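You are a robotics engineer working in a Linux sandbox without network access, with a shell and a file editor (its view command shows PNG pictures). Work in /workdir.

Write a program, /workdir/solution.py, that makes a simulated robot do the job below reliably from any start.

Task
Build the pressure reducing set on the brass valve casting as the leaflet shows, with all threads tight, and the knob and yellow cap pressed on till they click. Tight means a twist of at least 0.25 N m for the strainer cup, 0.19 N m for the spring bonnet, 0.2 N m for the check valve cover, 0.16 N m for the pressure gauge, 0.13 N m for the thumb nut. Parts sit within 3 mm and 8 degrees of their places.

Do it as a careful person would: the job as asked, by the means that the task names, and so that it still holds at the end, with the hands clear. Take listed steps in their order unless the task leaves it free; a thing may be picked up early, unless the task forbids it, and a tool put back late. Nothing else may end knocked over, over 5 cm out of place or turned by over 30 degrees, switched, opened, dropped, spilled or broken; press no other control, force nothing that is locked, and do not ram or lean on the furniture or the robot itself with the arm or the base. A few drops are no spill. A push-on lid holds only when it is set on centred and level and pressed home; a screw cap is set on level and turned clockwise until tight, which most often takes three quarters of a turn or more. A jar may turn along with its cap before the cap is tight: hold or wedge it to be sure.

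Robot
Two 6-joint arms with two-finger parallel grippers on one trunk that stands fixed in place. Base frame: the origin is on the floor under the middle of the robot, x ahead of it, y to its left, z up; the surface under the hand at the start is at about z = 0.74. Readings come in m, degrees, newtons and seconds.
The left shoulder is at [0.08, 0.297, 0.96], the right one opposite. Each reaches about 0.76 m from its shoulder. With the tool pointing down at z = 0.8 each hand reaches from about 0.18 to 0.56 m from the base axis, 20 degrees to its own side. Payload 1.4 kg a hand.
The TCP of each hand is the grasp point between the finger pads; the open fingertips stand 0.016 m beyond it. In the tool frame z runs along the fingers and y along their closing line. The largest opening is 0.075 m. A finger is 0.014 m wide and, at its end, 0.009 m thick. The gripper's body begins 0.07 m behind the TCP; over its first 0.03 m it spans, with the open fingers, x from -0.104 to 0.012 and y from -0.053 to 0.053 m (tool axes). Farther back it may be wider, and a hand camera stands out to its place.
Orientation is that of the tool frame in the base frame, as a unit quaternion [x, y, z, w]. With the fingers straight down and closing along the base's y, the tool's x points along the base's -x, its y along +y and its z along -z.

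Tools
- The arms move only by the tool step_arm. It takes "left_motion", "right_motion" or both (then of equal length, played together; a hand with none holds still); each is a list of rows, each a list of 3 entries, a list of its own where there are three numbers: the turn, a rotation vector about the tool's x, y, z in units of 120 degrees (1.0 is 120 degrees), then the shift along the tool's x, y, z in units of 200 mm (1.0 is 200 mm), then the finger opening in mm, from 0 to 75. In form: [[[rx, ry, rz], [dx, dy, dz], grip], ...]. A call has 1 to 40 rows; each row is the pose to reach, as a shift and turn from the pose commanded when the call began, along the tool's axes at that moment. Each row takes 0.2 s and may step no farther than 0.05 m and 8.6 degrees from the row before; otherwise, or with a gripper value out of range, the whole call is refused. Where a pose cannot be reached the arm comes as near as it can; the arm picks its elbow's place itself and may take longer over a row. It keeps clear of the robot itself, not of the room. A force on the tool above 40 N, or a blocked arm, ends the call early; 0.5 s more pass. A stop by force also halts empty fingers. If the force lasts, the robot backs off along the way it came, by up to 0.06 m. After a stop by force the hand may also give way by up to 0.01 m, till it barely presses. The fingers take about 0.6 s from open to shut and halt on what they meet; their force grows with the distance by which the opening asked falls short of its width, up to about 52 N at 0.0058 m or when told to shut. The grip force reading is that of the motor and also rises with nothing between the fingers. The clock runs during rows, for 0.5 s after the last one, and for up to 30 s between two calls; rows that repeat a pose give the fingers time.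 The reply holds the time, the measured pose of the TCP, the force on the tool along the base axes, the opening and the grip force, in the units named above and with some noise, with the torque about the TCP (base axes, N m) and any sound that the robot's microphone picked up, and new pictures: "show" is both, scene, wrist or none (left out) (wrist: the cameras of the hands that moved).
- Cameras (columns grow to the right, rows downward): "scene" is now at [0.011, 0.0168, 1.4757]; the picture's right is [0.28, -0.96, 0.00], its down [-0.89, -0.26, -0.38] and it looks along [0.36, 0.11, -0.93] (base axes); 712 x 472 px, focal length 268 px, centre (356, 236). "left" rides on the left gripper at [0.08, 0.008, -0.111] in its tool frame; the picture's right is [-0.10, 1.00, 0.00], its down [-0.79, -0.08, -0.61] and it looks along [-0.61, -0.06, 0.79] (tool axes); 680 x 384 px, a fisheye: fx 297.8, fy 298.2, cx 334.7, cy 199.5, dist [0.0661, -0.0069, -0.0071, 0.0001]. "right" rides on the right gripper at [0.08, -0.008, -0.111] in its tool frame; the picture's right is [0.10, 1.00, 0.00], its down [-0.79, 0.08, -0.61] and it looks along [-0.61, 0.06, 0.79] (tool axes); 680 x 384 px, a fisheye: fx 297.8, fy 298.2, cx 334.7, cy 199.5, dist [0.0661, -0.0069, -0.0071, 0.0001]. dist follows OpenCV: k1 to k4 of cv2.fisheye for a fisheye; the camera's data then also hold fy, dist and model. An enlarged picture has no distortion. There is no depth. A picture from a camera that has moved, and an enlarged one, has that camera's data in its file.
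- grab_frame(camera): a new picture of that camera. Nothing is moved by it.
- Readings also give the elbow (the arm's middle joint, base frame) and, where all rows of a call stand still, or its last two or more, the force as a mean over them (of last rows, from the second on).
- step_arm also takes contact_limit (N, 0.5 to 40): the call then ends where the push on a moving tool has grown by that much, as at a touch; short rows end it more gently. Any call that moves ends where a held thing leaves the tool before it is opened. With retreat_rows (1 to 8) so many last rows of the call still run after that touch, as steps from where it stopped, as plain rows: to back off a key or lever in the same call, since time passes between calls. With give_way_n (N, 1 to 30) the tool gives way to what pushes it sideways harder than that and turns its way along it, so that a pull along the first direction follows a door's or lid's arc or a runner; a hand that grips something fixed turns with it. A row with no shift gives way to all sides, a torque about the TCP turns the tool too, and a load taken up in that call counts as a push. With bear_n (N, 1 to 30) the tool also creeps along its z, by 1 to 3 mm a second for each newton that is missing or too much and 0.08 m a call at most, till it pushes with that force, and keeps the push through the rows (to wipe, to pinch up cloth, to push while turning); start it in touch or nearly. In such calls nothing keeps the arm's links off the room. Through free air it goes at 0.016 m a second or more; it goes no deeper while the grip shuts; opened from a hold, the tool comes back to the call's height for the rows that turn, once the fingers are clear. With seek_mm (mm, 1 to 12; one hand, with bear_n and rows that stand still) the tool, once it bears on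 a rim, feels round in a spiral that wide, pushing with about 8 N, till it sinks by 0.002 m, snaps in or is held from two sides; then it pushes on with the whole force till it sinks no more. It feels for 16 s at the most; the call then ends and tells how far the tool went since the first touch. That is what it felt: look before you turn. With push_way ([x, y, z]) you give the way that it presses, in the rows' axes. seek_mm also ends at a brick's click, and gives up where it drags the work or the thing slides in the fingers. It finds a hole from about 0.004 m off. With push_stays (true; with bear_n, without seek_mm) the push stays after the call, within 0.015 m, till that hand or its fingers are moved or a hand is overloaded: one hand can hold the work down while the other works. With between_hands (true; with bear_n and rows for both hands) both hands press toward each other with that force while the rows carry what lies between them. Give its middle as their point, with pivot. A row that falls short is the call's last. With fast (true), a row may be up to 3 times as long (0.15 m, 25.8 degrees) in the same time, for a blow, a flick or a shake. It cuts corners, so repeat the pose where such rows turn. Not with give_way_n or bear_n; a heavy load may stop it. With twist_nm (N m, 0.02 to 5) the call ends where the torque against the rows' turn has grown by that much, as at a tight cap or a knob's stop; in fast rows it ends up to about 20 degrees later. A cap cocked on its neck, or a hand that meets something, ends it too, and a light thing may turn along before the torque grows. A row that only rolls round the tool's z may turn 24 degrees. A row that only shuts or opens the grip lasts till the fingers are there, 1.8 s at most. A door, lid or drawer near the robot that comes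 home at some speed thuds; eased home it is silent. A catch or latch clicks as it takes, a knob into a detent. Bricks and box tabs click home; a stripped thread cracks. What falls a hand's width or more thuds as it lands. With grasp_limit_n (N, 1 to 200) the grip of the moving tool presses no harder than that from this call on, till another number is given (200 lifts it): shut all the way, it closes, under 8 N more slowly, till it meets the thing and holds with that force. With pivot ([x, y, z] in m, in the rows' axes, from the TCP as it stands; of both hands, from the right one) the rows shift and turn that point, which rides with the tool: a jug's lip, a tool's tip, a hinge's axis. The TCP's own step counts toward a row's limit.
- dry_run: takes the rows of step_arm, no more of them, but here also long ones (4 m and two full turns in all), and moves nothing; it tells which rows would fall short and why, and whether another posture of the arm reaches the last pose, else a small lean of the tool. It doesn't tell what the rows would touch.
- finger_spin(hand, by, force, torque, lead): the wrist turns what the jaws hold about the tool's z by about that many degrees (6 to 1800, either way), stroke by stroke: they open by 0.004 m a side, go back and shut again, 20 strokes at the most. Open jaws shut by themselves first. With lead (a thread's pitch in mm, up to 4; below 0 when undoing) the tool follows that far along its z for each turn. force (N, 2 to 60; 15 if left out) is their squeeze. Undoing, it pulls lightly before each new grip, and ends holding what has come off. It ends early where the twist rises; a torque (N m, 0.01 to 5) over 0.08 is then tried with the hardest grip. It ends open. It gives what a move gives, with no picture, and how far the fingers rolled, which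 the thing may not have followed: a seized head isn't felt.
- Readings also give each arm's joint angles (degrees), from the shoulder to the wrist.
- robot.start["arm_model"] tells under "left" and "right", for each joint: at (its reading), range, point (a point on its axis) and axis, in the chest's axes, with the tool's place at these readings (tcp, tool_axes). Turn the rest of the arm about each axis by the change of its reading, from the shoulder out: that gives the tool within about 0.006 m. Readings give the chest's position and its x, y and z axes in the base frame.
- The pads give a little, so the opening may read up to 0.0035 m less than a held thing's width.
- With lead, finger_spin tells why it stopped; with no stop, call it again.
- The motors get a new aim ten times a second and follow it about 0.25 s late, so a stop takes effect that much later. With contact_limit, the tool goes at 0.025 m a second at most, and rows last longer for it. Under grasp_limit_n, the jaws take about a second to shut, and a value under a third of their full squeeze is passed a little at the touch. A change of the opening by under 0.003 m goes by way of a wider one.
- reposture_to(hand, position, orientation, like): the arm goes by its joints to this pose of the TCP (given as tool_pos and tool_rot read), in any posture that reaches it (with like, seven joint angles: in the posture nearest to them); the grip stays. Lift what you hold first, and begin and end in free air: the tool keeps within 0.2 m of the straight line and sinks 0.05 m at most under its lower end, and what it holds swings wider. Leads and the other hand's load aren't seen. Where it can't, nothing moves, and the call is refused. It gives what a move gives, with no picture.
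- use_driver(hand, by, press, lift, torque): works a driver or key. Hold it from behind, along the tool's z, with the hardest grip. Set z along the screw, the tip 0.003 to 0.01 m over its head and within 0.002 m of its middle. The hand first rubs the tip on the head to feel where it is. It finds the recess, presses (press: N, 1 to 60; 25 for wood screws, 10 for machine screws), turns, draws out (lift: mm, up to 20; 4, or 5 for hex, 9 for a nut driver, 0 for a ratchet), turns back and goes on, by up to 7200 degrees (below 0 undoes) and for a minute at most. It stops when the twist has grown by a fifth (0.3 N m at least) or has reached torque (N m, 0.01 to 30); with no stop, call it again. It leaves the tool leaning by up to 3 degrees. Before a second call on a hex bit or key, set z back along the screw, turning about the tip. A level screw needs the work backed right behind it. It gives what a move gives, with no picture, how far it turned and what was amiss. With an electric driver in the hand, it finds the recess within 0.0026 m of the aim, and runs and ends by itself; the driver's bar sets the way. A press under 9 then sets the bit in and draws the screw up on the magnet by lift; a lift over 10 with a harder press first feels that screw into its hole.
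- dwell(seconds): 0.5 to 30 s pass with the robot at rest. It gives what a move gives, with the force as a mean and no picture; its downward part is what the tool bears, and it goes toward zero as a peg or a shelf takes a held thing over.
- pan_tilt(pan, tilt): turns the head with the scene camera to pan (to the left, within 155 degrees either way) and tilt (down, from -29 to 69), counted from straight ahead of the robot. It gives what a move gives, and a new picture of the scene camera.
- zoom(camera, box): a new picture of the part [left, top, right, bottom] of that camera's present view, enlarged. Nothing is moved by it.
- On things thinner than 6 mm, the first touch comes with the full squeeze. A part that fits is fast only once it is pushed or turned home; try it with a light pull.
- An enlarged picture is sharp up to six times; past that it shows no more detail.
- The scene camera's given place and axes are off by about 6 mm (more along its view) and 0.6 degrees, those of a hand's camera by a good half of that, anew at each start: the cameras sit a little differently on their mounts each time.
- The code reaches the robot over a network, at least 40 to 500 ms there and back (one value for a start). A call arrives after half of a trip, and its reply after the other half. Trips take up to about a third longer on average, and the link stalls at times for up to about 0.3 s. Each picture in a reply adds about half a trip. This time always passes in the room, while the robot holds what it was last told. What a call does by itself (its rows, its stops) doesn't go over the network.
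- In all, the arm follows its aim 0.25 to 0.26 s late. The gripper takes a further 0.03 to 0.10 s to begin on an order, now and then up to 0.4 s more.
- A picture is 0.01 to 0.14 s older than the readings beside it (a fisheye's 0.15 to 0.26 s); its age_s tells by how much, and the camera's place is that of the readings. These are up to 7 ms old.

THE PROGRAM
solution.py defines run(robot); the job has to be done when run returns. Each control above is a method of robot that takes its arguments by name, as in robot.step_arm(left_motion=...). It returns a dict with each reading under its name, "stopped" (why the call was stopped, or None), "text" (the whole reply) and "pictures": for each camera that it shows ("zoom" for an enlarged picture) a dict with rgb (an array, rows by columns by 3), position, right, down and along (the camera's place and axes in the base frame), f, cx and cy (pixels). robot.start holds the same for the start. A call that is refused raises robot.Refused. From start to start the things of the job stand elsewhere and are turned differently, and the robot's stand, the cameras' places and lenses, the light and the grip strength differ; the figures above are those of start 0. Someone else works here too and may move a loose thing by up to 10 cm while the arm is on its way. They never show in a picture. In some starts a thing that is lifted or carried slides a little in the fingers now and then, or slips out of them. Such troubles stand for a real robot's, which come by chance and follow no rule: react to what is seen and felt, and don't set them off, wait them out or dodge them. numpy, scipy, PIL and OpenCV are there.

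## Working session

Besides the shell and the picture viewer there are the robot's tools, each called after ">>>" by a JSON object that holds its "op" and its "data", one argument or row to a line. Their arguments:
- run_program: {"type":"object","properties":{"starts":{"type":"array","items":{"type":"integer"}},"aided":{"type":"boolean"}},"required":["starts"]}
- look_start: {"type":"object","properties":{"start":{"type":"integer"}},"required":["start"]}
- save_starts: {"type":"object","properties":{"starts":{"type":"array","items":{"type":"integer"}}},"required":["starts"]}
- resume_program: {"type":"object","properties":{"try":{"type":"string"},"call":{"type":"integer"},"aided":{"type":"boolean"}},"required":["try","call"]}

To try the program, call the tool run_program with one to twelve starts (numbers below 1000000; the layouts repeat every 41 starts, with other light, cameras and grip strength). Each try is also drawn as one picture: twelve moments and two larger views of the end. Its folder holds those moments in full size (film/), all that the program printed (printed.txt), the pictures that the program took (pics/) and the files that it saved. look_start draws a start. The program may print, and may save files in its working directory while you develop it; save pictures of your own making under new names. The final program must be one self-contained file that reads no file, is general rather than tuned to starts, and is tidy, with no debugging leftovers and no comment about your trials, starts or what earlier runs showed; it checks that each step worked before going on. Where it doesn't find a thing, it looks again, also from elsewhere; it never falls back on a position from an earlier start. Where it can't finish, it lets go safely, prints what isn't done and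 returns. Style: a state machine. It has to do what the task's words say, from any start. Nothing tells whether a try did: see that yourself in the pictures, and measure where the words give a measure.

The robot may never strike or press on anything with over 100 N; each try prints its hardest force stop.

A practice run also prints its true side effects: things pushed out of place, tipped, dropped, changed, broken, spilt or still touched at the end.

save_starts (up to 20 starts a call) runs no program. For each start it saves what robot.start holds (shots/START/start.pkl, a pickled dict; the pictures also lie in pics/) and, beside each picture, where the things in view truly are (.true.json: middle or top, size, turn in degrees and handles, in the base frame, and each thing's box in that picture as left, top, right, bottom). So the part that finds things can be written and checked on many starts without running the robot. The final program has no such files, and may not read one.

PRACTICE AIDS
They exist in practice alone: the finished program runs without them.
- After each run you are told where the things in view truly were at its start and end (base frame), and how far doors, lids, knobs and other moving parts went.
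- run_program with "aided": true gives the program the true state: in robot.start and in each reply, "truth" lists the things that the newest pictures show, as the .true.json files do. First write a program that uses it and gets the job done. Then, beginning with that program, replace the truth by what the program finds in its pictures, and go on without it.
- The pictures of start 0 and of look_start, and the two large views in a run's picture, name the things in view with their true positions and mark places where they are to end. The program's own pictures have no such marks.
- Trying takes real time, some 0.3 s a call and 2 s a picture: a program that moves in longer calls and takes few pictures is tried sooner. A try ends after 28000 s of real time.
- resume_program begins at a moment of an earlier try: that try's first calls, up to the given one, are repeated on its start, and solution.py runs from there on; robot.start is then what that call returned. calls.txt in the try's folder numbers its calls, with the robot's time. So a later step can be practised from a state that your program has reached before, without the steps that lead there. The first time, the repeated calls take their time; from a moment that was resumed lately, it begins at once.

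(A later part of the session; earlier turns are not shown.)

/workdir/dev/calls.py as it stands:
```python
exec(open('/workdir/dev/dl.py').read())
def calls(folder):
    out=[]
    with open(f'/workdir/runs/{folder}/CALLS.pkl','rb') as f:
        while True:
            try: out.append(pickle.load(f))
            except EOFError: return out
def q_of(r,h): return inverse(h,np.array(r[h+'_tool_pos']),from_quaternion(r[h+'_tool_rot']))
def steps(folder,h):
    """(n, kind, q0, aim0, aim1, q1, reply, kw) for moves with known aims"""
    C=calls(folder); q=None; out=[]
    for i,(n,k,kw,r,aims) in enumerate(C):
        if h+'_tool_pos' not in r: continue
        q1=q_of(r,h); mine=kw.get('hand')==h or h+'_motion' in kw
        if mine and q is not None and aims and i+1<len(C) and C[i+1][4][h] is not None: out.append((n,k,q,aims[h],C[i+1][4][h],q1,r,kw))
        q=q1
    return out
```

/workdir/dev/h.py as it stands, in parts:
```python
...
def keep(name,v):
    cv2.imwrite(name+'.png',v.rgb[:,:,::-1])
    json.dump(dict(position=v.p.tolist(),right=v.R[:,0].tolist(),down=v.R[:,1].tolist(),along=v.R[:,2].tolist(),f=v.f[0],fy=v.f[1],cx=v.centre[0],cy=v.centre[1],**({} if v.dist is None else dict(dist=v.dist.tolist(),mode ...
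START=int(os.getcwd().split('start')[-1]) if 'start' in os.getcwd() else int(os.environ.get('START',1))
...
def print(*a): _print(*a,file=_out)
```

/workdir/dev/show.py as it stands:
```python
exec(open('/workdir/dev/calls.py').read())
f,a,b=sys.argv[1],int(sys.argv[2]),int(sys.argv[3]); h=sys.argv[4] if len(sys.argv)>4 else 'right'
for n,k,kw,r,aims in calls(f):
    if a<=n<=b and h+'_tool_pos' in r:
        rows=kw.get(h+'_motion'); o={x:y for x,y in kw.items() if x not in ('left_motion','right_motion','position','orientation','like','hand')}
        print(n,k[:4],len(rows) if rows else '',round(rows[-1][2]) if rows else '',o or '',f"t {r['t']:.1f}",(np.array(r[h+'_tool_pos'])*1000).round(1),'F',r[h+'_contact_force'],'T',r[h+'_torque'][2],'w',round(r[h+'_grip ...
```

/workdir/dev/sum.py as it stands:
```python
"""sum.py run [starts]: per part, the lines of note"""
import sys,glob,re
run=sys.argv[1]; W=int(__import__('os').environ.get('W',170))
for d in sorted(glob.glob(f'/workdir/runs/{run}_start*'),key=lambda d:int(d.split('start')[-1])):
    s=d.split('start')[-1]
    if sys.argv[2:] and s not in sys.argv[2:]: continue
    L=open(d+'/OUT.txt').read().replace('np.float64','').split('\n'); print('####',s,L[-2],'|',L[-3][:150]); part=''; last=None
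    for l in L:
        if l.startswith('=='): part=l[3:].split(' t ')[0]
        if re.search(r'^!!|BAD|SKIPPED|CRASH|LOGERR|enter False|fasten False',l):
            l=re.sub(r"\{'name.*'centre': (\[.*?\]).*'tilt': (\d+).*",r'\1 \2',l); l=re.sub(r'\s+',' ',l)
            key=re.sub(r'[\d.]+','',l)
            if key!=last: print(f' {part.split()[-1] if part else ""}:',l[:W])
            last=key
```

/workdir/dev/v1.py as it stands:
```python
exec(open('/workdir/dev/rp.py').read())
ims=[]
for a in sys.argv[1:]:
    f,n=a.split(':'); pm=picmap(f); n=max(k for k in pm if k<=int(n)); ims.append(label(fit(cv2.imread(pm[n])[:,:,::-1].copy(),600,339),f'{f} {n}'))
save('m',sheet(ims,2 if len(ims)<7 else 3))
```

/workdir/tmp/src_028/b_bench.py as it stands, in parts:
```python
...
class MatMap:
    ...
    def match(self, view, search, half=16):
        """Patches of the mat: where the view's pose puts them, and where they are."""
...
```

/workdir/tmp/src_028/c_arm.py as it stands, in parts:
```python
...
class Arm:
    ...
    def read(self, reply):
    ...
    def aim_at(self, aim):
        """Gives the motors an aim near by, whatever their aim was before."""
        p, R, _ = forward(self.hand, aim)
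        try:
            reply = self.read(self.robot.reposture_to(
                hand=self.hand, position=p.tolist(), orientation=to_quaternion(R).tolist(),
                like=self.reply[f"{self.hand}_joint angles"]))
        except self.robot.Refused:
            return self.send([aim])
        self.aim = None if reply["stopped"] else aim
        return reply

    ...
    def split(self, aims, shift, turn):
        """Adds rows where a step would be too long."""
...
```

```bash
cd /workdir; cat dev/y.py
```

```text
# ---- dev logging wrappers (never changes what the program decides, but for skipping a part that fails)
import resource
def T_of(job,name,cam='right'):
    R=job.robot; t=R.truth.get(name); return t
def wrapm(cls,name,after=None,before=None):
    f=getattr(cls,name)
    def g(self,*a,**k):
        c=before(self,*a,**k) if before else None
        r=f(self,*a,**k)
        if after:
            try: after(self,r,c,*a,**k)
            except Exception: print('LOGERR',traceback.format_exc()[-400:])
        return r
    g.__name__=name; setattr(cls,name,g)
JOB=None; LASTV={}; REC=[]
def rec(tag,**k):
    """keeps the last wide+zoom poses (pictures are in pics/ by call number) and the scene"""
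    S=JOB.scene; ps=lambda s:s and (s.p,s.R)
    REC.append(dict(tag=tag,n=JOB.robot.n,views=dict(LASTV),casting=ps(S.casting),fitted=list(S.fitted),loose={n:ps(s) for n,s in S.loose.items()},board=(S.board.centre,S.board.yaw),leaflet=ps(S.leaflet),
                    arms={h:(*a.pose,a.width) for h,a in JOB.rig.arms.items()},truth={o['name']:o for o in JOB.robot.last.get('truth') or []},alltruth=dict(JOB.robot.truth),models={h:a.model.x for h,a in JOB.rig.arms.items()},**k))
    pickle.dump(REC,open('REC.pkl','wb'))
def _v(key,v): LASTV[key+'0']=LASTV.get(key); LASTV[key]=(JOB.robot.npic,v.p,v.R)
wrapm(Rig,'hand_view',lambda s,r,c,*a,**k:(_v('wide',r[0]),LASTV.__setitem__('mat',r[1])))
wrapm(Rig,'hand_zoom',lambda s,r,c,*a,**k:_v('zoom',r))
Q=[]
for _n in ('confirm','search','follow'): wrapm(Evidence,_n,lambda s,r,c,*a,_n=_n,**k:Q.append(f'{_n[0]}{r.quality:.2f}'))
SH=[]; _refine=refine
def refine(*a,**k): r=_refine(*a,**k); SH.append(round(float(r[1]),2)); return r
def clr(*a,**k): Q.clear(); SH.clear()
def off_of():
    return at_height(JOB.scene.casting.p-JOB.robot.truth['valve casting']['centre'],0) if 'valve casting' in JOB.robot.truth else np.zeros(3)
def a_survey(s,r,c,*a):
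    print(f'SURVEY t {JOB.robot.t:.0f} missing',[k.name for k in s.missing()],'casting',s.casting.p[:2]*1000,f'{azimuth(s.casting.R[:,0])/DEG:.0f} sh {SH[0]}','tilted',{n:round(angle_between(p.axis,UP)/DEG) for n,p in s.loose.items() if p.axis[2]<.999},f'mem {resource.getrusage(0).ru_maxrss/1000:.0f}'); rec('survey')
wrapm(Scene,'survey',a_survey,clr)
wrapm(Scene,'look_round',lambda s,r,c,arm,pt:(print('  scan',arm.hand,pt[:2],[k.name for k in s.missing()]),rec('scan',point=pt)))
_look_at=Scene.look_at
def look_at(self,arm,kind):
    clr(); was=self.loose[kind.name]
    f=None
    try: f=_look_at(self,arm,kind); return f
    finally:
        t=JOB.robot.truth.get(kind.name,{})
        print(f'  look {arm.hand[0]} {kind.name} mat {LASTV["mat"]:d}',*Q[:4],SH,'moved',f and (f.middle-was.middle)*1000,'tilt',f and round(angle_between(f.axis,UP)/DEG),t.get('tilt'),f'n {JOB.robot.n}'); rec('look',kind=kind.name,hand=arm.hand,was=(was.p,was.R))
Scene.look_at=look_at
_lac=Scene.look_at_casting
def look_at_casting(self,arm,wide,point,others):
    clr(); was=self.casting
    try: return _lac(self,arm,wide,point,others)
    finally:
        print(f'    port mat {LASTV["mat"]:d}',*Q,SH,'moved',(self.casting.at(was.local(point))-point)[:2]*1000,f'{wrap(azimuth(self.casting.R[:,0])-azimuth(was.R[:,0]))/DEG:.1f}'); rec('port',point=point,was=(was.p,was.R),kind=JOB.todo[0].name)
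Scene.look_at_casting=look_at_casting
wrapm(Handling,'pick',lambda s,r,c,kind,g:print(f'  pick {g.arm.hand[0]} {kind.name} c {g.cost:.1f} lean {g.lean/DEG:.0f} at',g.p[:2],f'w {g.width:.0f}/{g.arm.width:.1f} ok {r} t {JOB.robot.t:.0f}'))
wrapm(Handling,'close_on',lambda s,r,c,kind,part,g:print('    closed at',(g.arm.pose[0]-g.p)*1000))
wrapm(Fitting,'retake',None,lambda F,part:print('    RETAKE'))
wrapm(Handling,'put_down',lambda s,r,c:print('  put',s.scene.loose[s.kind.name].p,'q',s.lie))
wrapm(Handling,'slide_casting',lambda s,r,c,shift:print('  slid',shift*1000,(s.scene.casting.p-c)*1000),lambda s,shift:s.scene.casting.p.copy())
wrapm(Handling,'look_at_held',lambda s,r,c:(print('    held',SH,'d',(s.held.p-s.taken.p)*1000,'axis',s.held.axis[:2]/DEG),rec('held',kind=s.kind.name,held=(s.held.p,s.held.R),taken=(s.taken.p,s.taken.R))),clr)
def where(F): p,R=F.arm.pose; return ((p+R@F.offset-F.site.at(0))*1000).round(1)
wrapm(Fitting,'plan',lambda F,r,c,*a:print(f'    yaw {F.yaw/DEG:.0f} span {F.on/DEG:.0f} {F.back/DEG:.0f} d {norm((F.site.at(0)-base_of("right"))[:2])*1000:.0f}'))
TR=[]
wrapm(Fitting,'line_up',lambda F,r,c,*a:TR.append(f'L{where(F)}'))
wrapm(Fitting,'sink',lambda F,r,c,*a:TR.append(f'S{where(F)}'))
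def a_enter(F,r,c): print('    enter',r,*TR,f'E{where(F)}' if 'mean force' in str(F.arm.reply.keys()) and F.arm.aim is None else '',f'start {F.kind.start*1000:.0f}',f'n {JOB.robot.n}'); TR.clear()
wrapm(Fitting,'enter',a_enter)
wrapm(Fitting,'stroke',lambda F,r,c,*a,**k:None if k.get('fast') else TR.append(f"{r[0]/DEG:.0f}{'!' if r[1] else ''}"))
wrapm(Arm,'twist',lambda A,r,c,*a,**k:TR.append(f'{A.torque[2]*100:.0f}'))
wrapm(Fitting,'tighten',lambda F,r,c,*a:TR.append(f']{r}'),lambda F,*a:TR.append('['))
_fasten=Fitting.fasten
def fasten(F):
    try: return _fasten(F)
    finally:
        if F.kind.fix: print('    fasten',F.fast,*TR,where(F),f'F {F.arm.force[2]:.0f}')
        TR.clear()
Fitting.fasten=fasten
def true_seat(kind):
    R=JOB.robot; t={o['name']:o for o in R.last.get('truth') or []}.get(kind.name); c=R.truth.get('valve casting')
    if not t or not c: return None
    d=(np.array(t['centre'])-c['centre']-kind.port*heading(c['yaw']*DEG))[:2]*1000
    return d,(t['foot_top_z'][0]-.74-kind.seat)*1000,t['tilt']
def a_inspect(F,so,c,*a):
    n=len(np.arange(F.kind.seat,F.kind.mouth+2*MM,3*MM)); t=true_seat(F.kind); bad=t and ((F.kind.round and norm(t[0])>4) or abs(t[1])>2 or (t[2]>5 and not(F.kind.either_way and t[2]>175)))
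    print('    SEEN',so and f'dz {(so.p[2]-TABLE_Z-F.kind.seat)*1000:.1f} tilt {angle_between(so.axis,UP)/DEG:.0f}',f'sh {max(SH[-n:]):.2f}','TRUE',t and f'{t[0]} dz {t[1]:.0f} tilt {t[2]}','BAD' if bad else '',f't {JOB.robot.t:.0f} n {JOB.robot.n}'); rec('check',kind=F.kind.name,true=t)
wrapm(Fitting,'inspect',a_inspect)
_choose=Job.choose
def choose(self):
    if self.todo and getattr(self,'cur',None)!=self.todo[0].name:
        self.cur=self.todo[0].name; print(f'== {self.cur} t {self.robot.t:.0f}'); stash(self.robot,self,self.cur) if STASH else None
    if self.todo and self.todo[0].name==STOP_AT: return self.finish
    return _choose(self)
Job.choose=choose
_after=Job.after
def after(self,state,trouble):
    print('!!',state.__name__,str(trouble)[:200],f't {self.robot.t:.0f} n {self.robot.n}',self.robot.truth.get(self.todo[0].name) if self.todo else ''); TR and print('    tr',*TR); TR.clear()
    if SKIP and self.setbacks>=SKIP and state!=self.set_up and self.todo and self.setbacks<SKIP+3:
        print('SKIPPED',self.todo[0].name); self.fitting=None; del self.todo[0]; self.setbacks=self.handlings=0; self.hands.spurned.clear(); self.skips=getattr(self,'skips',0)+1
        if self.skips>3: self.todo=[]
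        self.scene.missing=lambda S=self.scene:[k for k in self.todo if k.name not in S.loose]
        return self.recover if self.todo else self.finish
    return _after(self,state,trouble)
Job.after=after
def guard(f):
    def g(self):
        try: return f(self)
        except (Trouble,self.robot.Refused): raise
        except Exception as e: print('CRASH',traceback.format_exc()[-1500:]); raise Trouble('crash '+repr(e))
    g.__name__=f.__name__; return g
for _n in ('set_up','choose','place_casting','clear_away','find','fetch','fit','check','revisit','advance','recover','finish'): setattr(Job,_n,guard(getattr(Job,_n)))
import fcntl,ctypes
_sv=Scene.survey
def survey(self,*a):
    with open('/workdir/tmp/lock','w') as L:
        fcntl.flock(L,fcntl.LOCK_EX)
        try: return _sv(self,*a)
        finally: ctypes.CDLL('libc.so.6').malloc_trim(0)
Scene.survey=survey
SKIP,STOP_AT,STASH=3,None,False
def run(robot):
    global JOB
    robot=Counted(robot); JOB=Job(robot); robot.rig=JOB.rig; JOB.run(); print(f'END t {robot.t:.0f} cpu {time.process_time():.0f}')
```

```bash
cd /workdir; rm -f tmp/m.png; python3 dev/v1.py 028_start22:356 028_start22:368 028_start22:370 028_start23:401 028_start23:413 028_start23:415; sed -n 58,66p runs/028_start22/OUT.txt | cut -c1-250; sed -n 56,64p runs/028_start23/OUT.txt | cut -c1-250; for s in 5 9 10 11 14 17 18 20 21 3; do echo -n "$s: "; awk '/^== reducer cartridge/{f=1} /^== diaphragm/{f=0} f' runs/028_start$s/OUT.txt | grep -E "held|enter" | tr -s ' ' | tr '\n' '|' | cut -c1-250; echo; done
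```

```text
  pick r reducer cartridge c 0.6 lean 0 at [ 0.39 -0.03] w 12/10.0 ok True t 479
    yaw 20 span -115 30 d 321
    held [0.72] d [-1.48  0.34 -0.01] axis [ 2.34 -0.23]
    port mat 1 f0.47 [0.42, 0.4, 0.25, 0.22, 0.35, 0.38] moved [-0.41  0.58] -0.5
    enter True L[-0.6  0.3 55.1] S[ 0.4  0.2 39. ]  start 41 n 362
    port mat 1 f0.46 [0.2, 0.38, 0.24, 0.24, 0.33, 0.33] moved [ 5.57 -1.58] 0.1
    SEEN dz 0.1 tilt 0 sh 0.94 TRUE [-1.03  0.82] dz 0 tilt 0  t 517 n 372
== diaphragm t 517
  look l diaphragm mat 1 c0.87 [0.91] moved [0.6  0.37 0.17] tilt 0 0 n 377
  pick r reducer cartridge c 1.0 lean 0 at [ 0.43 -0.  ] w 12/10.0 ok True t 540
    yaw 40 span -25 80 d 349
    held [0.76] d [ 1.56  0.42 -0.  ] axis [ 0.99 -0.11]
    port mat 1 [0.46] moved [0.53 0.12] 0.1
    enter True L[-0.2 -0.2 55.4] S[ 0.5  0.5 39.3]  start 41 n 407
    port mat 1 f0.13 [0.21, 0.31, 0.22, 0.25, 0.26, 0.26] moved [-3.    7.65] -0.9
    SEEN dz 0.5 tilt 2 sh 0.73 TRUE [ 1.08 -2.16] dz 5 tilt 4 BAD t 574 n 417
== diaphragm t 574
  look l diaphragm mat 1 c0.99 [0.91] moved [0.62 0.23 0.07] tilt 0 0 n 422
5:  held [0.85] d [-1.04 -0.06 0.04] axis [-38.46 0.04]| held [0.82] d [-0.44 0.28 -0.01] axis [ 1.42 -0.07]| enter True L[-0.3 0.4 55.3] S[ 0.5 -0.1 39.4] start 41 n 394|

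9:  held [0.78] d [-1.51 0.14 -0. ] axis [ 1.23 -0.13]| enter True L[-0.4 -0. 54.9] S[ 0.8 0.3 39.9] start 41 n 322|

10:  held [0.8] d [-0.82 0.04 -0.01] axis [ 1.57 -0.09]| enter True L[-0.7 0.5 55.2] S[ 0.7 -0.4 39.7] start 41 n 387|

11:  held [0.77] d [-1.6 -0.08 -0.01] axis [ 1.44 -0.14]| enter True L[-0.6 0.8 55.5] S[ 0.7 -0.3 37.9] start 41 n 328|

14:  held [0.81] d [ 0.18 0.08 -0.01] axis [ 2.31 -0.17]| enter True L[ 0.7 -0.4 57.6] S[-0.2 0. 39.8] start 41 n 388|

17:  held [0.8] d [-1.53 0.6 -0.01] axis [ 2.17 -0.29]| enter True L[-0.1 0.1 56.1] S[ 0.2 0.4 39.4] start 41 n 353|

18:  held [0.82] d [-0.31 0.11 -0. ] axis [ 0.63 -0.05]| enter True L[ 0. -0.8 56.1] S[ 0.1 0.1 39.4] start 41 n 379|

20:  held [0.81] d [-0.86 0.83 -0.01] axis [ 2.04 -0.28]| enter True L[ 0.4 0.4 55.8] S[ 0.4 0.2 39.5] start 41 n 404|

21:  held [0.81] d [-0.15 0.38 -0.01] axis [ 2.14 -0.25]| enter True L[-1.1 -0.2 54.8] S[ 0.3 0.1 37.9] start 41 n 346|

3:  held [0.82] d [-0.76 -0.03 -0.01] axis [ 2.1 -0.1]| enter True L[-0.6 -0.4 55.3] S[ 0.4 0.3 39.9] start 41 n 392|
```

View /workdir/tmp/m.png

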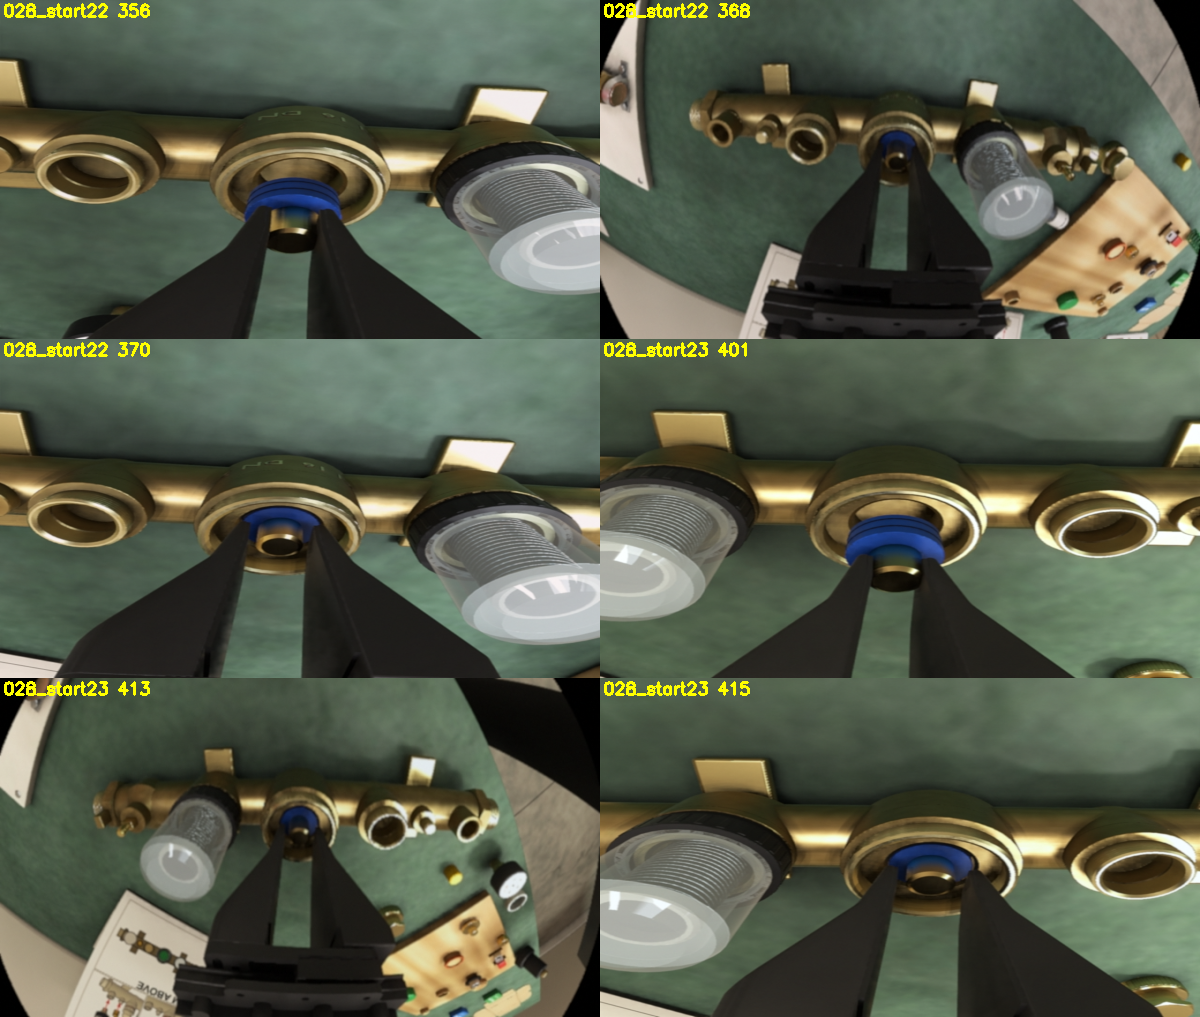

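```bash
cd /workdir; cat > dev/x1.py <<'E'
"""blocked openings"""
exec(open('/workdir/dev/calls.py').read())
import glob,re
for d in sorted(glob.glob('/workdir/runs/'+sys.argv[1]+'_start*')):
    f=d.split('/')[-1]; C=calls(f)
    marks=[(float(m[2]),m[1]) for m in re.finditer(r'^== (.*) t (\d+)',open(d+'/OUT.txt').read(),re.M)]
    out=[];last=None
    for n,k,kw,r,aims in C:
        for h in('left','right'):
            rows=kw.get(h+'_motion')
            if rows and h+'_grip_width' in r:
                g=rows[-1][2]; w=r[h+'_grip_width']*1000
                if g-w>1.2:
                    part=[p for t,p in marks if t<=r['t']][-1:] or ['']
                    key=(part[0],h)
                    if key!=last: out.append(f"{part[0].split()[-1] if part[0] else ''}:{h[0]}{n} {g:.0f}/{w:.1f}")
                    last=key
    print(f,' | '.join(out))
E
python3 dev/x1.py 028; sed -n 1,75p src/g_plan.py
```

```text
028_start10 
028_start11 
028_start14 
028_start17 
028_start18 
028_start20 
028_start21 
028_start22 cartridge:r364 19/15.6 | diaphragm:r388 75/16.5
028_start23 cartridge:r409 19/16.6 | diaphragm:r433 75/17.4
028_start3 
028_start5 
028_start9 


# ---------------------------------------------------------------- room for the gripper

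FINGER_BULK = np.array([(-62, -94, 30), (-50, -94, 30), (-36, -58, 23), (-5, -26, 9), (16.5, -5.4, 5)])


def box_outline(low, high, spacing):
    return Block(low, high, BLACK).skin(spacing * MM)[0]


HAND_BULK = np.concatenate([box_outline((-107, -56, -102), (15, 56, -60), 7),
                            box_outline((-80, -36, -180), (-8, 36, -102), 9),
                            box_outline((15, -26, -140), (100, 26, -103), 8)])


@lru_cache(maxsize=64)
def gripper_cloud(shut, opened):
    """Points in the tool frame that cover the gripper while it shuts; the openings are in mm."""
    points = []
    for z in np.r_[16.5:-8:-2.5, -10:-62:-6]:
        back, thick = (np.interp(z, FINGER_BULK[:, 0], FINGER_BULK[:, k]) for k in (1, 2))
        spacing, inner, outer = 3 if z > -8 else 7, shut / 2, opened / 2 + thick
        xs, ys = (np.linspace(a, b, int((b - a) / spacing) + 2) for a, b in ((back, 5.6), (inner, outer)))
        points += [(x, side * y, z) for x in xs for y in ys for side in (-1, 1)
                   if z > 16 or x in (back, 5.6) or y in (inner, outer)]
    return np.r_[np.array(points) * MM, HAND_BULK]


def placed(cloud, p, R):
    """A cloud of points at each of several poses."""
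    return p[..., None, :] + cloud @ np.swapaxes(R, -1, -2)


def cells_of(points):
    cells = np.rint((points[..., :2] - MAP_ORIGIN) / MM).astype(np.int32)
    return np.clip(cells[..., 0], 0, MAP_SHAPE[0] - 1), np.clip(cells[..., 1], 0, MAP_SHAPE[1] - 1)


class Terrain:
    """The heights of everything on the bench; the gripper always comes from above."""

    MARGINS = np.array([1.5, 3, 6, 10]) * MM

    def __init__(self, floor, solids):
        self.floor, self.things, self.levels = floor, np.zeros(MAP_SHAPE, np.float32), {}
        for solid in solids:
            points = solid.skin(1.5 * MM)[0]
            np.maximum.at(self.things, cells_of(points), points[:, 2].astype(np.float32))

    def overlap(self, points, margin):
        """How far each cloud of points would have to rise to keep a margin from things."""
        if margin not in self.levels:
            reach = int(margin / MM + 0.6)
            level = np.maximum(self.floor, self.things + np.float32(0.7 * margin))
            level = cv2.dilate(level, np.ones((2 * round(0.42 * reach) + 1,) * 2, np.uint8))
            self.levels[margin] = cv2.dilate(level, cv2.getStructuringElement(cv2.MORPH_CROSS, (3, 3)),
                                             iterations=reach - round(0.42 * reach))
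        return np.max(self.levels[margin][cells_of(points)] - points[..., 2], -1)

    def crowding(self, points):
        """The cost of a cloud's nearness to things; endless where it would touch them."""
        cost = np.inf
        for margin, lower in zip(self.MARGINS, (6, 2.5, 0.6, 0)):
            if self.overlap(points, margin) > 0.6 * MM:
                break
            cost = lower
        return cost


def best_first(nodes, limit=40.0):
    """Yields options by rising cost from (cost, node) pairs.

    A node that can be called is only worked out when its turn comes; it gives more such pairs,
    whose costs add to its own.
```

```bash
cd /workdir; W=200 python3 dev/sum.py 028 3 20 | head -40; awk '/^== check valve t/{f=1} f' runs/028_start3/OUT.txt | head -24 | cut -c1-220; python3 dev/show.py 028_start3 852 862 left | cut -c1-420
```

```text
#### 3 END t 2090 cpu 264 | The set is built.
 valve: !! fetch the left arm fell short t 1126 n 861 [0.181, 0.297, 0.75] 90
 valve: !! fetch row 1 steps farther than a row can; nothing moved t 1215 n 972 [0.181, 0.297, 0.75] 90
 valve: !! fetch no way was found to take the check valve as it lay t 1253 n 1024 [0.181, 0.297, 0.75] 90
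 valve: !! fetch the left arm fell short t 1283 n 1060 [0.181, 0.297, 0.75] 90
 valve: SKIPPED check valve
#### 20 END t 2459 cpu 318 | The set is built.
 washer: !! fetch the fingers did not get down to the fibre washer t 1278 n 875 [0.314, 0.11, 0.766] 0
 cap: !! fetch the left arm fell short t 1640 n 1121 [0.17, 0.116, 0.748] 0
 cap: !! fetch no way was found to take the test point cap as it lay t 1698 n 1168 [0.17, 0.116, 0.748] 0
 cap: !! fetch the left arm fell short t 1778 n 1229 [0.17, 0.116, 0.748] 0
 cap: SKIPPED test point cap
== check valve t 1117
!! fetch the left arm fell short t 1126 n 861 {'name': 'check valve', 'centre': [0.181, 0.297, 0.75], 'size': [0.02, 0.02, 0.036], 'yaw': 90.0, 'tilt': 90, 'foot_top_z': [0.74, 0.76]}
Setback in fetch: the left arm fell short
SURVEY t 1147 missing [] casting [ 317.67 -189.02] -84 sh 0.49 tilted {'check valve': 80} mem 350
  look l stop lever mat 0 c0.71 [0.81] moved [ 0.08 -1.1  -0.03] tilt 0 0 n 917
    closed at [0.43 0.67 0.66]
  pick l stop lever c 3.8 lean 0 at [0.25 0.28] w 17/15.7 ok True t 1179
  put [0.26 0.   0.74] q 0
  look l check valve mat 1 c0.77 s0.81 [] moved None tilt None 90 n 961
  look l check valve mat 1 c0.52 s1.17 [0.82] moved [ 1.64  1.52 -2.36] tilt 90 90 n 968
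!! fetch row 1 steps farther than a row can; nothing moved t 1215 n 972 {'name': 'check valve', 'centre': [0.181, 0.297, 0.75], 'size': [0.02, 0.02, 0.036], 'yaw': 90.0, 'tilt': 90, 'foot_top_z': [0.74, 0.76]}
Setback in fetch: row 1 steps farther than a row can; nothing moved
SURVEY t 1232 missing [] casting [ 317.7  -189.04] -84 sh 0.49 tilted {'check valve': 90} mem 350
  look r check valve mat 1 c0.46 s0.48 [0.68] moved [-1.77 -0.05  0.02] tilt 91 90 n 1024
!! fetch no way was found to take the check valve as it lay t 1253 n 1024 {'name': 'check valve', 'centre': [0.181, 0.297, 0.75], 'size': [0.02, 0.02, 0.036], 'yaw': 90.0, 'tilt': 90, 'foot_top_z': [0.74, 0.76]}
Setback in fetch: no way was found to take the check valve as it lay
SURVEY t 1270 missing [] casting [ 317.71 -189.04] -84 sh 0.5 tilted {'check valve': 91} mem 350
!! fetch the left arm fell short t 1283 n 1060 {'name': 'check valve', 'centre': [0.181, 0.297, 0.75], 'size': [0.02, 0.02, 0.036], 'yaw': 90.0, 'tilt': 90, 'foot_top_z': [0.74, 0.76]}
SKIPPED check valve
SURVEY t 1299 missing [] casting [ 317.71 -189.04] -84 sh 0.49 tilted {'check valve': 91} mem 350
== check valve cover t 1299
  look l check valve cover mat 1 c0.77 s0.77 [0.75] moved [0.34 0.16 0.05] tilt 0 0 n 1085
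    closed at [-0.12  0.03  0.8 ]
  pick l check valve cover c 0.9 lean 0 at [0.35 0.24] w 33/31.5 ok True t 1321
860 step 3 36 {'fast': True} t 1124.6 [186.5 295.8 880.4] F [1.0, 1.2, 1.5] T -0.04 w 36.1 0.0 roll 0.2  
861 step 3 36  t 1125.5 [183.9 296.  860. ] F [1.3, 0.8, 0.9] T -0.01 w 36.1 0.0 roll -0.3  
862 repo    t 1126.4 [184.  296.4 860.1] F [-0.4, 0.5, -0.2] T 0.01 w 36.1 0.0 roll -0.2  
```

```bash
cd /workdir; cat > dev/x2.py <<'E'
"""x2.py folder a b: raw text of calls"""
exec(open('/workdir/dev/calls.py').read())
f,a,b=sys.argv[1],int(sys.argv[2]),int(sys.argv[3]); W=int(os.environ.get('W',400))
for n,k,kw,r,aims in calls(f):
    if a<=n<=b: print(n,k,{x:(len(y) if 'motion' in x else y) for x,y in kw.items() if x not in('position','orientation','like')},str(r.get('text'))[:W].replace('\n',' | '), r.get('left_joint angles'))
E
W=500 python3 dev/x2.py 028_start3 857 861; grep -n NEAR_BODY src/*.py; sed -n 1,30p dev/h.py | cut -c1-200
```

```text
857 dry_run {'left_motion': 8} left hand would fall short: row 6, 7, 8 (row 6: the arm would meet the robot's body; short by 0.017 m and 2.0 degrees; another posture of the arm reaches the last pose) None
858 dry_run {'left_motion': 8} left hand would fall short: row 5, 6, 7, 8 (row 5: the arm would meet the robot's body; short by 0.004 m and 0.0 degrees; no clear posture reaches the last pose from here; it does with the tool turned by [-11.0, 10.0, 4.0] degrees about the base axes) None
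859 dry_run {'left_motion': 8} every row is in reach None
860 step_arm {'left_motion': 3, 'fast': True} t: 1124.6 | left_tool_pos: [0.1865, 0.2958, 0.8804] | left_tool_rot: [-0.04, 0.983, -0.04, -0.172] | left_contact_force: [1.0, 1.2, 1.5] | left_torque: [-0.01, 0.03, -0.04] | left_grip_width: 0.0361 | left_grasp_force: 0.0 | left_joint angles: [-3.6, 3.3, 0.0, 132.3, 64.4, 85.9, 0.2] | left_elbow: [0.094, 0.3018, 1.221] | right_tool_pos: [0.3202, -0.2517, 0.8399] | right_tool_rot: [0.498, 0.867, -0.001, -0.009] | right_contact_force: [0.2, 0.1, -0.9] | right_torque: [0.0, 0.02, 0.01] | right_grip_width: 0.0747 | right_gras [-3.6, 3.3, 0.0, 132.3, 64.4, 85.9, 0.2]
861 step_arm {'left_motion': 3} t: 1125.5 | left_tool_pos: [0.1839, 0.296, 0.86] | left_tool_rot: [-0.036, 0.982, -0.041, -0.182] | left_contact_force: [1.3, 0.8, 0.9] | left_torque: [0.0, 0.08, -0.01] | left_grip_width: 0.0361 | left_grasp_force: 0.0 | left_joint angles: [-3.7, 6.8, 0.0, 134.6, 59.7, 85.9, -0.3] | left_elbow: [0.1129, 0.3007, 1.2221] | left hand out of reach, approached as far as the arm can: row 1 (row 1: the arm would meet the robot's body; short by 0.009 m and 0.0 degrees) | right_tool_pos: [0.3202, -0.2517, 0.8399] | right_too [-3.7, 6.8, 0.0, 134.6, 59.7, 85.9, -0.3]
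src/j_scene.py:6:NEAR_BODY = 0.33
src/j_scene.py:250:        if self.at(0)[0] < NEAR_BODY + 0.03 and np.isfinite(room).any():
src/k_hands.py:105:            if p[0] < NEAR_BODY:
src/k_hands.py:107:            if p[0] < NEAR_BODY and arm.blocked(postures).any():


# ---- dev harness
import pickle, time, sys, io, os, json, traceback
np.set_printoptions(precision=2,suppress=True,linewidth=220)
class Counted:
    def __init__(self,robot,n=0): self.__dict__.update(r=robot,n=n,start=robot.start,Refused=robot.Refused,last=robot.start,t=robot.start.get('t',0),truth={},f=open('CALLS.pkl','wb'),rig=None,npic=0)
    def __getattr__(self,k):
        f=getattr(self.r,k)
        def g(**kw):
            rep=f(**kw); self.n+=1; self.last=rep; self.t=rep.get('t',self.t)
            if rep.get('pictures'): self.npic=self.n
            for o in rep.get('truth') or []: self.truth[o['name']]=o
            pickle.dump((self.n,k,kw,{a:b for a,b in rep.items() if a!='pictures'},{h:a.aim for h,a in self.rig.arms.items()} if self.rig else None),self.f); self.f.flush()
            return rep
        return g
class _P(pickle.Pickler):
    def persistent_id(self,o):
        if isinstance(o,(int,float,str,tuple,list,dict,np.ndarray)): return None
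        if isinstance(o,Counted): return 'robot'
        if isinstance(o,type) and globals().get(o.__name__) is o: return 'class:'+o.__name__
        if 'KINDS' in globals():
            for k,v in KINDS.items():
                if o is v: return 'kind:'+k
                if o is v.shape: return 'shape:'+k
            if o is CASTING: return 'class:CASTING'
class _U(pickle.Unpickler):
    def persistent_load(self,k): return self.robot if k=='robot' else (KINDS[k[5:]] if k.startswith('kind:') else SHAPES[k[6:]] if k.startswith('shape:') else globals()[k[6:]])
    def find_class(self,m,n):
        return globals()[n] if n in globals() and isinstance(globals()[n],type) else super().find_class(m,n)
```

```bash
cd /workdir; sed -n 75,277p src/g_plan.py
```

```text
    whose costs add to its own.
    """
    heap, count, spent = [], itertools.count(), 0.0
    while True:
        for cost, node in nodes:
            if spent + cost < limit:
                heapq.heappush(heap, (spent + cost, next(count), node))
        if not heap:
            return
        spent, _, node = heapq.heappop(heap)
        nodes = node() if callable(node) else ()
        if not callable(node):
            node.cost = spent
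            yield node


LEAN_LIMITS = (-48 * DEG, 36 * DEG)


def tool_turn(yaw, lean=0.0):
    """The tool pointing down; a lean below zero lowers its camera side."""
    return rot_z(yaw) @ rot([0, lean, 0]) @ DOWN


def pinched(kind, lean, point, depth):
    """A part's skin in the tool frame, with this point of it between the pads at this depth from the fingertips."""
    return (kind.points - point) @ tool_turn(0, lean) + UP * (FINGERTIP - depth)


def pad_contact(kind, lean, point, depth):
    """The width at which the pads meet a part, and the length along which they touch it."""
    local = pinched(kind, lean, point, depth)
    back = np.interp(local[:, 2] / MM, FINGER_BULK[:, 0], FINGER_BULK[:, 1]) * MM
    between = kind.points[(local[:, 2] < FINGERTIP) & (local[:, 0] < 5.4 * MM) & (local[:, 0] > back)]
    if not len(between):
        return 0.0, 0.0
    half = np.abs(between[:, 1]).max()
    touched = between[np.abs(between[:, 1]) > half - 0.3 * MM]
    if kind.round:
        touched = touched[np.abs(touched[:, 0]) < 2 * MM]
    return 2 * half, np.ptp(touched[:, 2]) if len(touched) else 0.0


@lru_cache(maxsize=None)
def pinches(kind, lean, final):
    """Ways to hold a part with the tool leaning against its axis: (cost, point, depth, width)."""
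    if not kind.round:
        depth = (4 - 5 * abs(np.sin(lean)) * final) * MM
        options = [(np.array([x, 0, 5]) * MM, depth, cost) for x, cost in ((30, 0), (0, 9 if final else 1))]
    elif final:
        options = [(UP * (kind.tip + 2 * MM), 2 * MM, 0)]
    else:
        options = [(UP * h, depth, abs(h - kind.height / 2) / (20 * MM))
                   for h in np.arange(2 * MM, kind.height, 2 * MM) for depth in np.array([2, 5, 9]) * MM]
    found = []
    for point, depth, cost in options:
        width, length = pad_contact(kind, lean, point, depth)
        if not final:
            near = [pad_contact(kind, lean, point + UP * along * MM, depth + deeper * MM)[0]
                    for along, deeper in ((-3, 0), (3, 0), (0, 2))]
            cost += 3 * np.exp(-length / (5 * MM)) + 3 * (np.ptp([width, *near]) > 2 * MM)
        if final or length > 1.5 * MM:
            found.append((cost + 0.5 * (depth < 3 * MM), point, depth, width))
    kept, tips = [], []
    for cost, point, depth, width in sorted(found, key=lambda option: option[0]):
        tip = point + depth * tool_turn(0, lean)[:, 2]
        if (all(norm(point - other[1]) > min(5 * MM, kind.height / 5) or depth != other[2] for other in kept)
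                and all(norm(tip - other) > 1.5 * MM for other in tips)):
            kept.append((cost, point, depth, width))
            tips.append(tip)
    return kept[:12]


def lean_of(held):
    """The tool's lean against the axis of a part that is given in the tool's frame."""
    return np.arctan2(held.axis[0], -held.axis[2])


def fitting_holds(kind, leans=(0, 10, -10, 20, -20)):
    """The ways to hold a part for fitting: their costs, and the part in the tool's frame."""
    holds = []
    for yaw, lean in [(0, 0)] if kind.round else itertools.product((0, 180), leans):
        R, (_, point, depth, _) = tool_turn(yaw * DEG, lean * DEG), pinches(kind, lean * DEG, True)[0]
        hold = Solid(kind.shape).relative(point - R[:, 2] * (FINGERTIP - depth), R)
        holds.append((yaw / 60 + abs(lean) / 3, hold))
    return holds


def fitting_width(kind):
    return round(pinches(kind, 0.0, True)[0][3] / MM)


class Stance:
    """A hand's pose in taking or leaving a part, with the openings in mm."""

    def __init__(self, arm, p, R, width, opening, lean=0.0):
        self.arm, self.p, self.R, self.width, self.opening, self.lean = arm, p, R, width, opening, lean
        self.cost = 0.0


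def strain(arm, p, R):
    """The cost of poses near the end of an arm's reach, or with the wrist rolled far."""
    q = inverse(arm.hand, p, R) - arm.model.x[:6]
    room = joint_room(q)
    return np.where(room > 0.7 * DEG, 3 * np.exp(-np.abs(room) / (4 * DEG)) + 0.3 * np.abs(q[..., 5]), np.inf)


def pitch_of(R):
    return np.arctan2(R[..., 2, 0], -R[..., 2, 2])


def blocked_view(terrain, arm, p, R, target):
    """Whether something stands between the hand's camera and a point."""
    eye = p + R @ arm.mount_p
    sight = target + (eye - target)[..., None, :] * np.linspace(0.1, 0.9, 24)[:, None]
    return terrain.overlap(sight, 6 * MM) > 0


class GraspSearch:
    """The ways to take one part where it lies."""

    def __init__(self, kind, part, terrain):
        self.kind, self.part, self.terrain = kind, part, terrain
        self.own = Terrain(np.float32(0), [part])

    def at_lean(self, arms, lean, later=None):
        """Grasps with the tool at this lean against the part's axis.

        later is the tool's pitch when it puts the part down; without one, the grasps are for fitting.
        """
        R = self.part.R @ np.array([tool_turn(turn, lean) for turn in
                                    np.arange(0, 360, 7.5 if self.kind.round else 180) * DEG])
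        pitch = pitch_of(R)
        sound = (np.abs(R[:, 2, 1]) < 0.3) & (pitch > LEAN_LIMITS[0] - 3 * DEG) & (pitch < LEAN_LIMITS[1] + 3 * DEG)
        R, tilt = R[sound], np.abs(pitch[sound]) / (30 * DEG) + 5 * np.abs(R[sound, 2, 1])
        for cost, point, depth, width in pinches(self.kind, lean, later is None) if sound.any() else ():
            if later is not None:
                lowest = [np.min(cloud @ tool_turn(0, later)[2]) for cloud in
                          (pinched(self.kind, lean, point, depth), gripper_cloud(0, 0))]
                cost += max(lowest[0] - lowest[1] - MM, 0) / MM
            p = self.part.at(point) - R[:, :, 2] * (FINGERTIP - depth)
            for arm in arms:
                costs = cost + tilt + strain(arm, p, R)
                costs += 2 * blocked_view(self.terrain, arm, p + UP * 0.04, R, self.part.middle + UP * 5 * MM)
                for k in np.flatnonzero(np.isfinite(costs)):
                    yield costs[k], partial(self.openings, arm, p[k], R[k], round(width / MM), lean)

    def openings(self, arm, p, R, width, lean):
        for opening in {min(w, 74) for w in (width + 8, width + 16, max(width + 8, round(self.kind.diameter / MM) + 14))}:
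            cost = self.terrain.crowding(placed(gripper_cloud(width, opening), p, R))
            if np.isfinite(cost):
                cost += self.own.crowding(placed(gripper_cloud(opening, opening), p, R)) / 2
                yield cost + opening * 1e-3, Stance(arm, p, R, width, opening, lean)

    def for_fitting(self, arm, hold):
        """Grasps, the best first, that give this hold of the part."""
        grasps = best_first(self.at_lean([arm], round(lean_of(hold), 3)), 7)
        return (grasp for grasp in grasps if self.kind.round or (grasp.R @ hold.R)[:, 0] @ self.part.R[:, 0] > 0)

    def for_turning(self, arms, lie):
        """Grasps, the best first, from which the part can be put down in this one of its lies."""
        nodes, (tilt, slack) = [], self.kind.lies[lie]
        for lean in np.arange(-180, 180, 6) * DEG:
            pitch, rest = rest_pitch(self.kind, lean, tilt)
            if rest <= slack + 0.1 * DEG:
                nodes.append((rest / (4 * DEG) + abs(pitch) / (12 * DEG), partial(self.at_lean, arms, lean, pitch)))
        if self.kind.round and max(abs(np.cos(tilt)), abs(self.part.axis[2])) < 0.3 and self.kind.height < 66 * MM:
            nodes.append((12, partial(self.by_ends, arms)))
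        return best_first(nodes, 30)

    def by_ends(self, arms):
        """Grasps of a round part on its side, with a finger at each end."""
        part, width = self.part, round(self.kind.height / MM)
        for side, pitch, aside in itertools.product((-1, 1), np.radians([0, 15, -15, 30, -30]), (0, 3 * MM)):
            R = tool_turn(azimuth(part.axis) + side * np.pi / 2, pitch)
            R = rot_between(R[:, 1], -side * part.axis) @ R
            p = part.middle - R[:, 2] * (FINGERTIP - 0.2 * self.kind.diameter) - R[:, 0] * aside
            for arm in arms:
                yield (abs(pitch) / (15 * DEG) + aside / (2 * MM) + strain(arm, p, R),
                       partial(self.openings, arm, p, R, width, np.pi / 2))


def rest_pitch(kind, lean, tilt):
    """The tool's pitch for putting down, to rest at this tilt, a part held at this lean; and how far it then tips."""
    wishes = wrap(lean + np.array([-1, 1]) * tilt)
    pitches = np.clip(wishes, LEAN_LIMITS[0], LEAN_LIMITS[1] + 6 * DEG * kind.top_heavy)
    best = np.argmin(np.abs(wishes - pitches) + 0.01 * np.abs(pitches))
    return pitches[best], abs(wishes[best] - pitches[best])


def places(kind, arm, held, width, lie, terrain, spots, afterwards=lambda p, R: 0):
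    """The ways to put down what a hand holds; afterwards gives the cost of the part's resting poses."""
    pitch = 0 if abs(held.axis[1]) > 0.7 else rest_pitch(kind, lean_of(held), kind.lies[lie][0])[0]
    R = np.array([tool_turn(yaw, pitch) for yaw in np.arange(0, 360, 15) * DEG])
    cloud = np.r_[gripper_cloud(round(width), min(round(width) + 12, 75)), held.skin(3 * MM)[0]]

    def crowding(p, R):
        yield 2 * terrain.crowding(placed(cloud, p, R)), Stance(arm, p, R, width, min(width + 12, OPEN))

    for cost, spot in spots[arm.hand]:
        p = spot - (R @ held.middle) * [1, 1, 0] - UP * np.min(cloud @ R[0, 2])
        for k, total in enumerate(cost + strain(arm, p, R) + afterwards(p + R @ held.p, R @ held.R)):
            yield total, partial(crowding, p[k], R[k])
```

```bash
cd /workdir; cat > dev/x2.py <<'E'
"""x2.py folder a b [hand]: calls with their remarks"""
exec(open('/workdir/dev/calls.py').read())
f,a,b=sys.argv[1],int(sys.argv[2]),int(sys.argv[3]); h=sys.argv[4] if len(sys.argv)>4 else 'left'
for n,k,kw,r,aims in calls(f):
    if a<=n<=b and k not in('zoom','grab_frame','dwell','pan_tilt'):
        t=[l for l in str(r.get('text')).split('\n') if not re.match(r'(left_|right_|t:|chest|head|truth)',l)]
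        print(n,k[:4],{x[0]:(len(y) if 'motion' in x else y) for x,y in kw.items() if x not in('position','orientation','like')},r.get(h+'_tool_pos',''),r.get(h+'_joint angles',''),' | '.join(t)[:int(os.environ.get('W',150))])
E
python3 dev/x2.py 028_start3 935 975 | grep -v "dry_ .*would fall" | cut -c1-260;  python3 dev/x2.py 028_start3 830 1060 | grep -c dry_; python3 dev/x2.py 028_start20 1110 1122 | cut -c1-260;  python3 dev/x2.py 028_start20 1222 1230 | cut -c1-260
```

```text
936 step {'l': 1} [0.2759, 0.017, 0.7652] [59.1, 37.1, 0.0, 107.5, 34.4, 90.4, -62.3] left joints allow a turn about the tool's z of: [50.0, -190.0]
937 step {'l': 3, 'c': 5} [0.2762, 0.0166, 0.7611] [59.1, 37.7, 0.0, 107.6, 33.6, 90.4, -62.2] left joints allow a turn about the tool's z of: [50.0, -190.0] | stopped in row 3 (left hand): the force on the tool changed by as much as was asked; 
938 step {'l': 2} [0.2756, 0.0166, 0.7612] [59.2, 37.7, 0.0, 107.6, 33.7, 90.5, -61.9] left joints allow a turn about the tool's z of: [50.0, -190.0]
939 repo {'h': 'left'} [0.2755, 0.0164, 0.7612] [59.2, 37.7, 0.0, 107.6, 33.6, 90.4, -62.0] 
940 step {'l': 4} [0.2764, 0.0162, 0.7916] [59.2, 33.6, 0.0, 106.1, 39.1, 90.5, -61.9] left joints allow a turn about the tool's z of: [50.0, -190.0]
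955 dry_ {'l': 8}   every row is in reach
956 step {'l': 13, 'f': True} [0.1826, 0.2934, 0.8811] [7.1, 5.1, 0.0, 131.6, 66.1, 96.4, 13.0] left joints allow a turn about the tool's z of: [130.0, -110.0]
957 step {'l': 3} [0.1804, 0.2941, 0.8009] [6.9, 19.1, 0.0, 138.8, 45.3, 96.3, 12.8] left joints allow a turn about the tool's z of: [10.0, 0.0]
962 dry_ {'l': 8}   every row is in reach
963 step {'l': 6, 'f': True} [0.2202, 0.2964, 0.881] [1.8, 9.5, 0.0, 124.6, 65.3, 90.6, 0.3] left joints allow a turn about the tool's z of: [120.0, -120.0]
964 step {'l': 1} [0.218, 0.2966, 0.8699] [1.8, 10.9, 0.0, 126.1, 62.8, 90.7, 0.3] left joints allow a turn about the tool's z of: [120.0, -120.0]
969 step {'l': 3, 'f': True} [0.1811, 0.2943, 0.8851] [6.7, 4.4, 0.0, 131.3, 67.3, 96.2, 12.4] left joints allow a turn about the tool's z of: [130.0, -110.0]
970 step {'l': 3} [0.1806, 0.2937, 0.8012] [6.9, 18.9, 0.0, 138.8, 45.3, 96.2, 12.7] left joints allow a turn about the tool's z of: [10.0, 0.0]
973 repo {'h': 'left'} [0.1797, 0.2937, 0.8007] [6.9, 19.2, 0.0, 138.8, 45.3, 96.2, 12.7] 
974 step {'l': 12} [0.1818, 0.2942, 0.9315] [6.7, -0.3, 0.0, 124.5, 78.8, 96.2, 12.7] left joints allow a turn about the tool's z of: [140.0, -110.0]
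975 step {'l': 3, 'f': True} [0.3058, 0.3572, 0.9685] [-10.5, 4.3, 0.0, 102.6, 72.2, 91.0, -11.7] left joints allow a turn about the tool's z of: [110.0, -140.0]
106
1110 step {'r': 2} [0.3009, 0.3691, 0.9719] [-12.1, 5.0, 0.0, 101.4, 74.1, 92.4, -13.2] right joints allow a turn about the tool's z of: [180.0, -60.0]
1111 step {'r': 6} [0.3009, 0.3691, 0.9719] [-12.1, 5.0, 0.0, 101.4, 74.1, 92.4, -13.2] right joints allow a turn about the tool's z of: [180.0, -60.0]
1112 step {'r': 1} [0.3009, 0.3691, 0.9719] [-12.1, 5.0, 0.0, 101.4, 74.1, 92.4, -13.2] right joints allow a turn about the tool's z of: [180.0, -60.0]
1119 dry_ {'l': 8}   every row is in reach
1120 step {'l': 5, 'f': True} [0.1791, 0.1122, 0.8775] [38.8, 23.5, 0.0, 112.6, 68.7, 73.0, 33.2] left joints allow a turn about the tool's z of: [160.0, -80.0]
1121 step {'l': 3} [0.1777, 0.1132, 0.8734] [38.8, 24.2, 0.0, 113.0, 68.1, 73.0, 33.3] left hand out of reach, approached as far as the arm can: row 1 (row 1: the arm would meet the robot's body; short by 0.023 m and 0.0 degrees) | left 
1122 repo {'h': 'left'} [0.1779, 0.1134, 0.8735] [38.8, 24.1, 0.0, 113.0, 68.1, 73.0, 33.2] 
1225 step {'l': 5, 'f': True} [0.3058, 0.3656, 0.9697] [-11.7, 5.2, 0.0, 101.5, 73.1, 91.5, -13.1] left joints allow a turn about the tool's z of: [110.0, -140.0]
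1226 step {'r': 5, 'f': True} [0.3057, 0.3654, 0.9696] [-11.7, 5.2, 0.0, 101.5, 73.1, 91.5, -13.0] right joints allow a turn about the tool's z of: [140.0, -110.0]
1227 dry_ {'l': 8}   every row is in reach
1228 step {'l': 5, 'f': True} [0.1761, 0.1112, 0.8798] [45.1, 7.1, 0.0, 123.3, 57.1, 82.8, 43.4] left joints allow a turn about the tool's z of: [170.0, -70.0]
1229 step {'l': 3} [0.1759, 0.1116, 0.8747] [45.1, 7.6, 0.0, 124.0, 55.9, 82.8, 43.3] left hand out of reach, approached as far as the arm can: row 1 (row 1: the arm would meet the robot's body; short by 0.022 m and 1.0 degrees) | left 
1230 repo {'h': 'left'} [0.1759, 0.1119, 0.8748] [45.0, 7.6, 0.0, 124.0, 56.0, 82.8, 43.3] 
```

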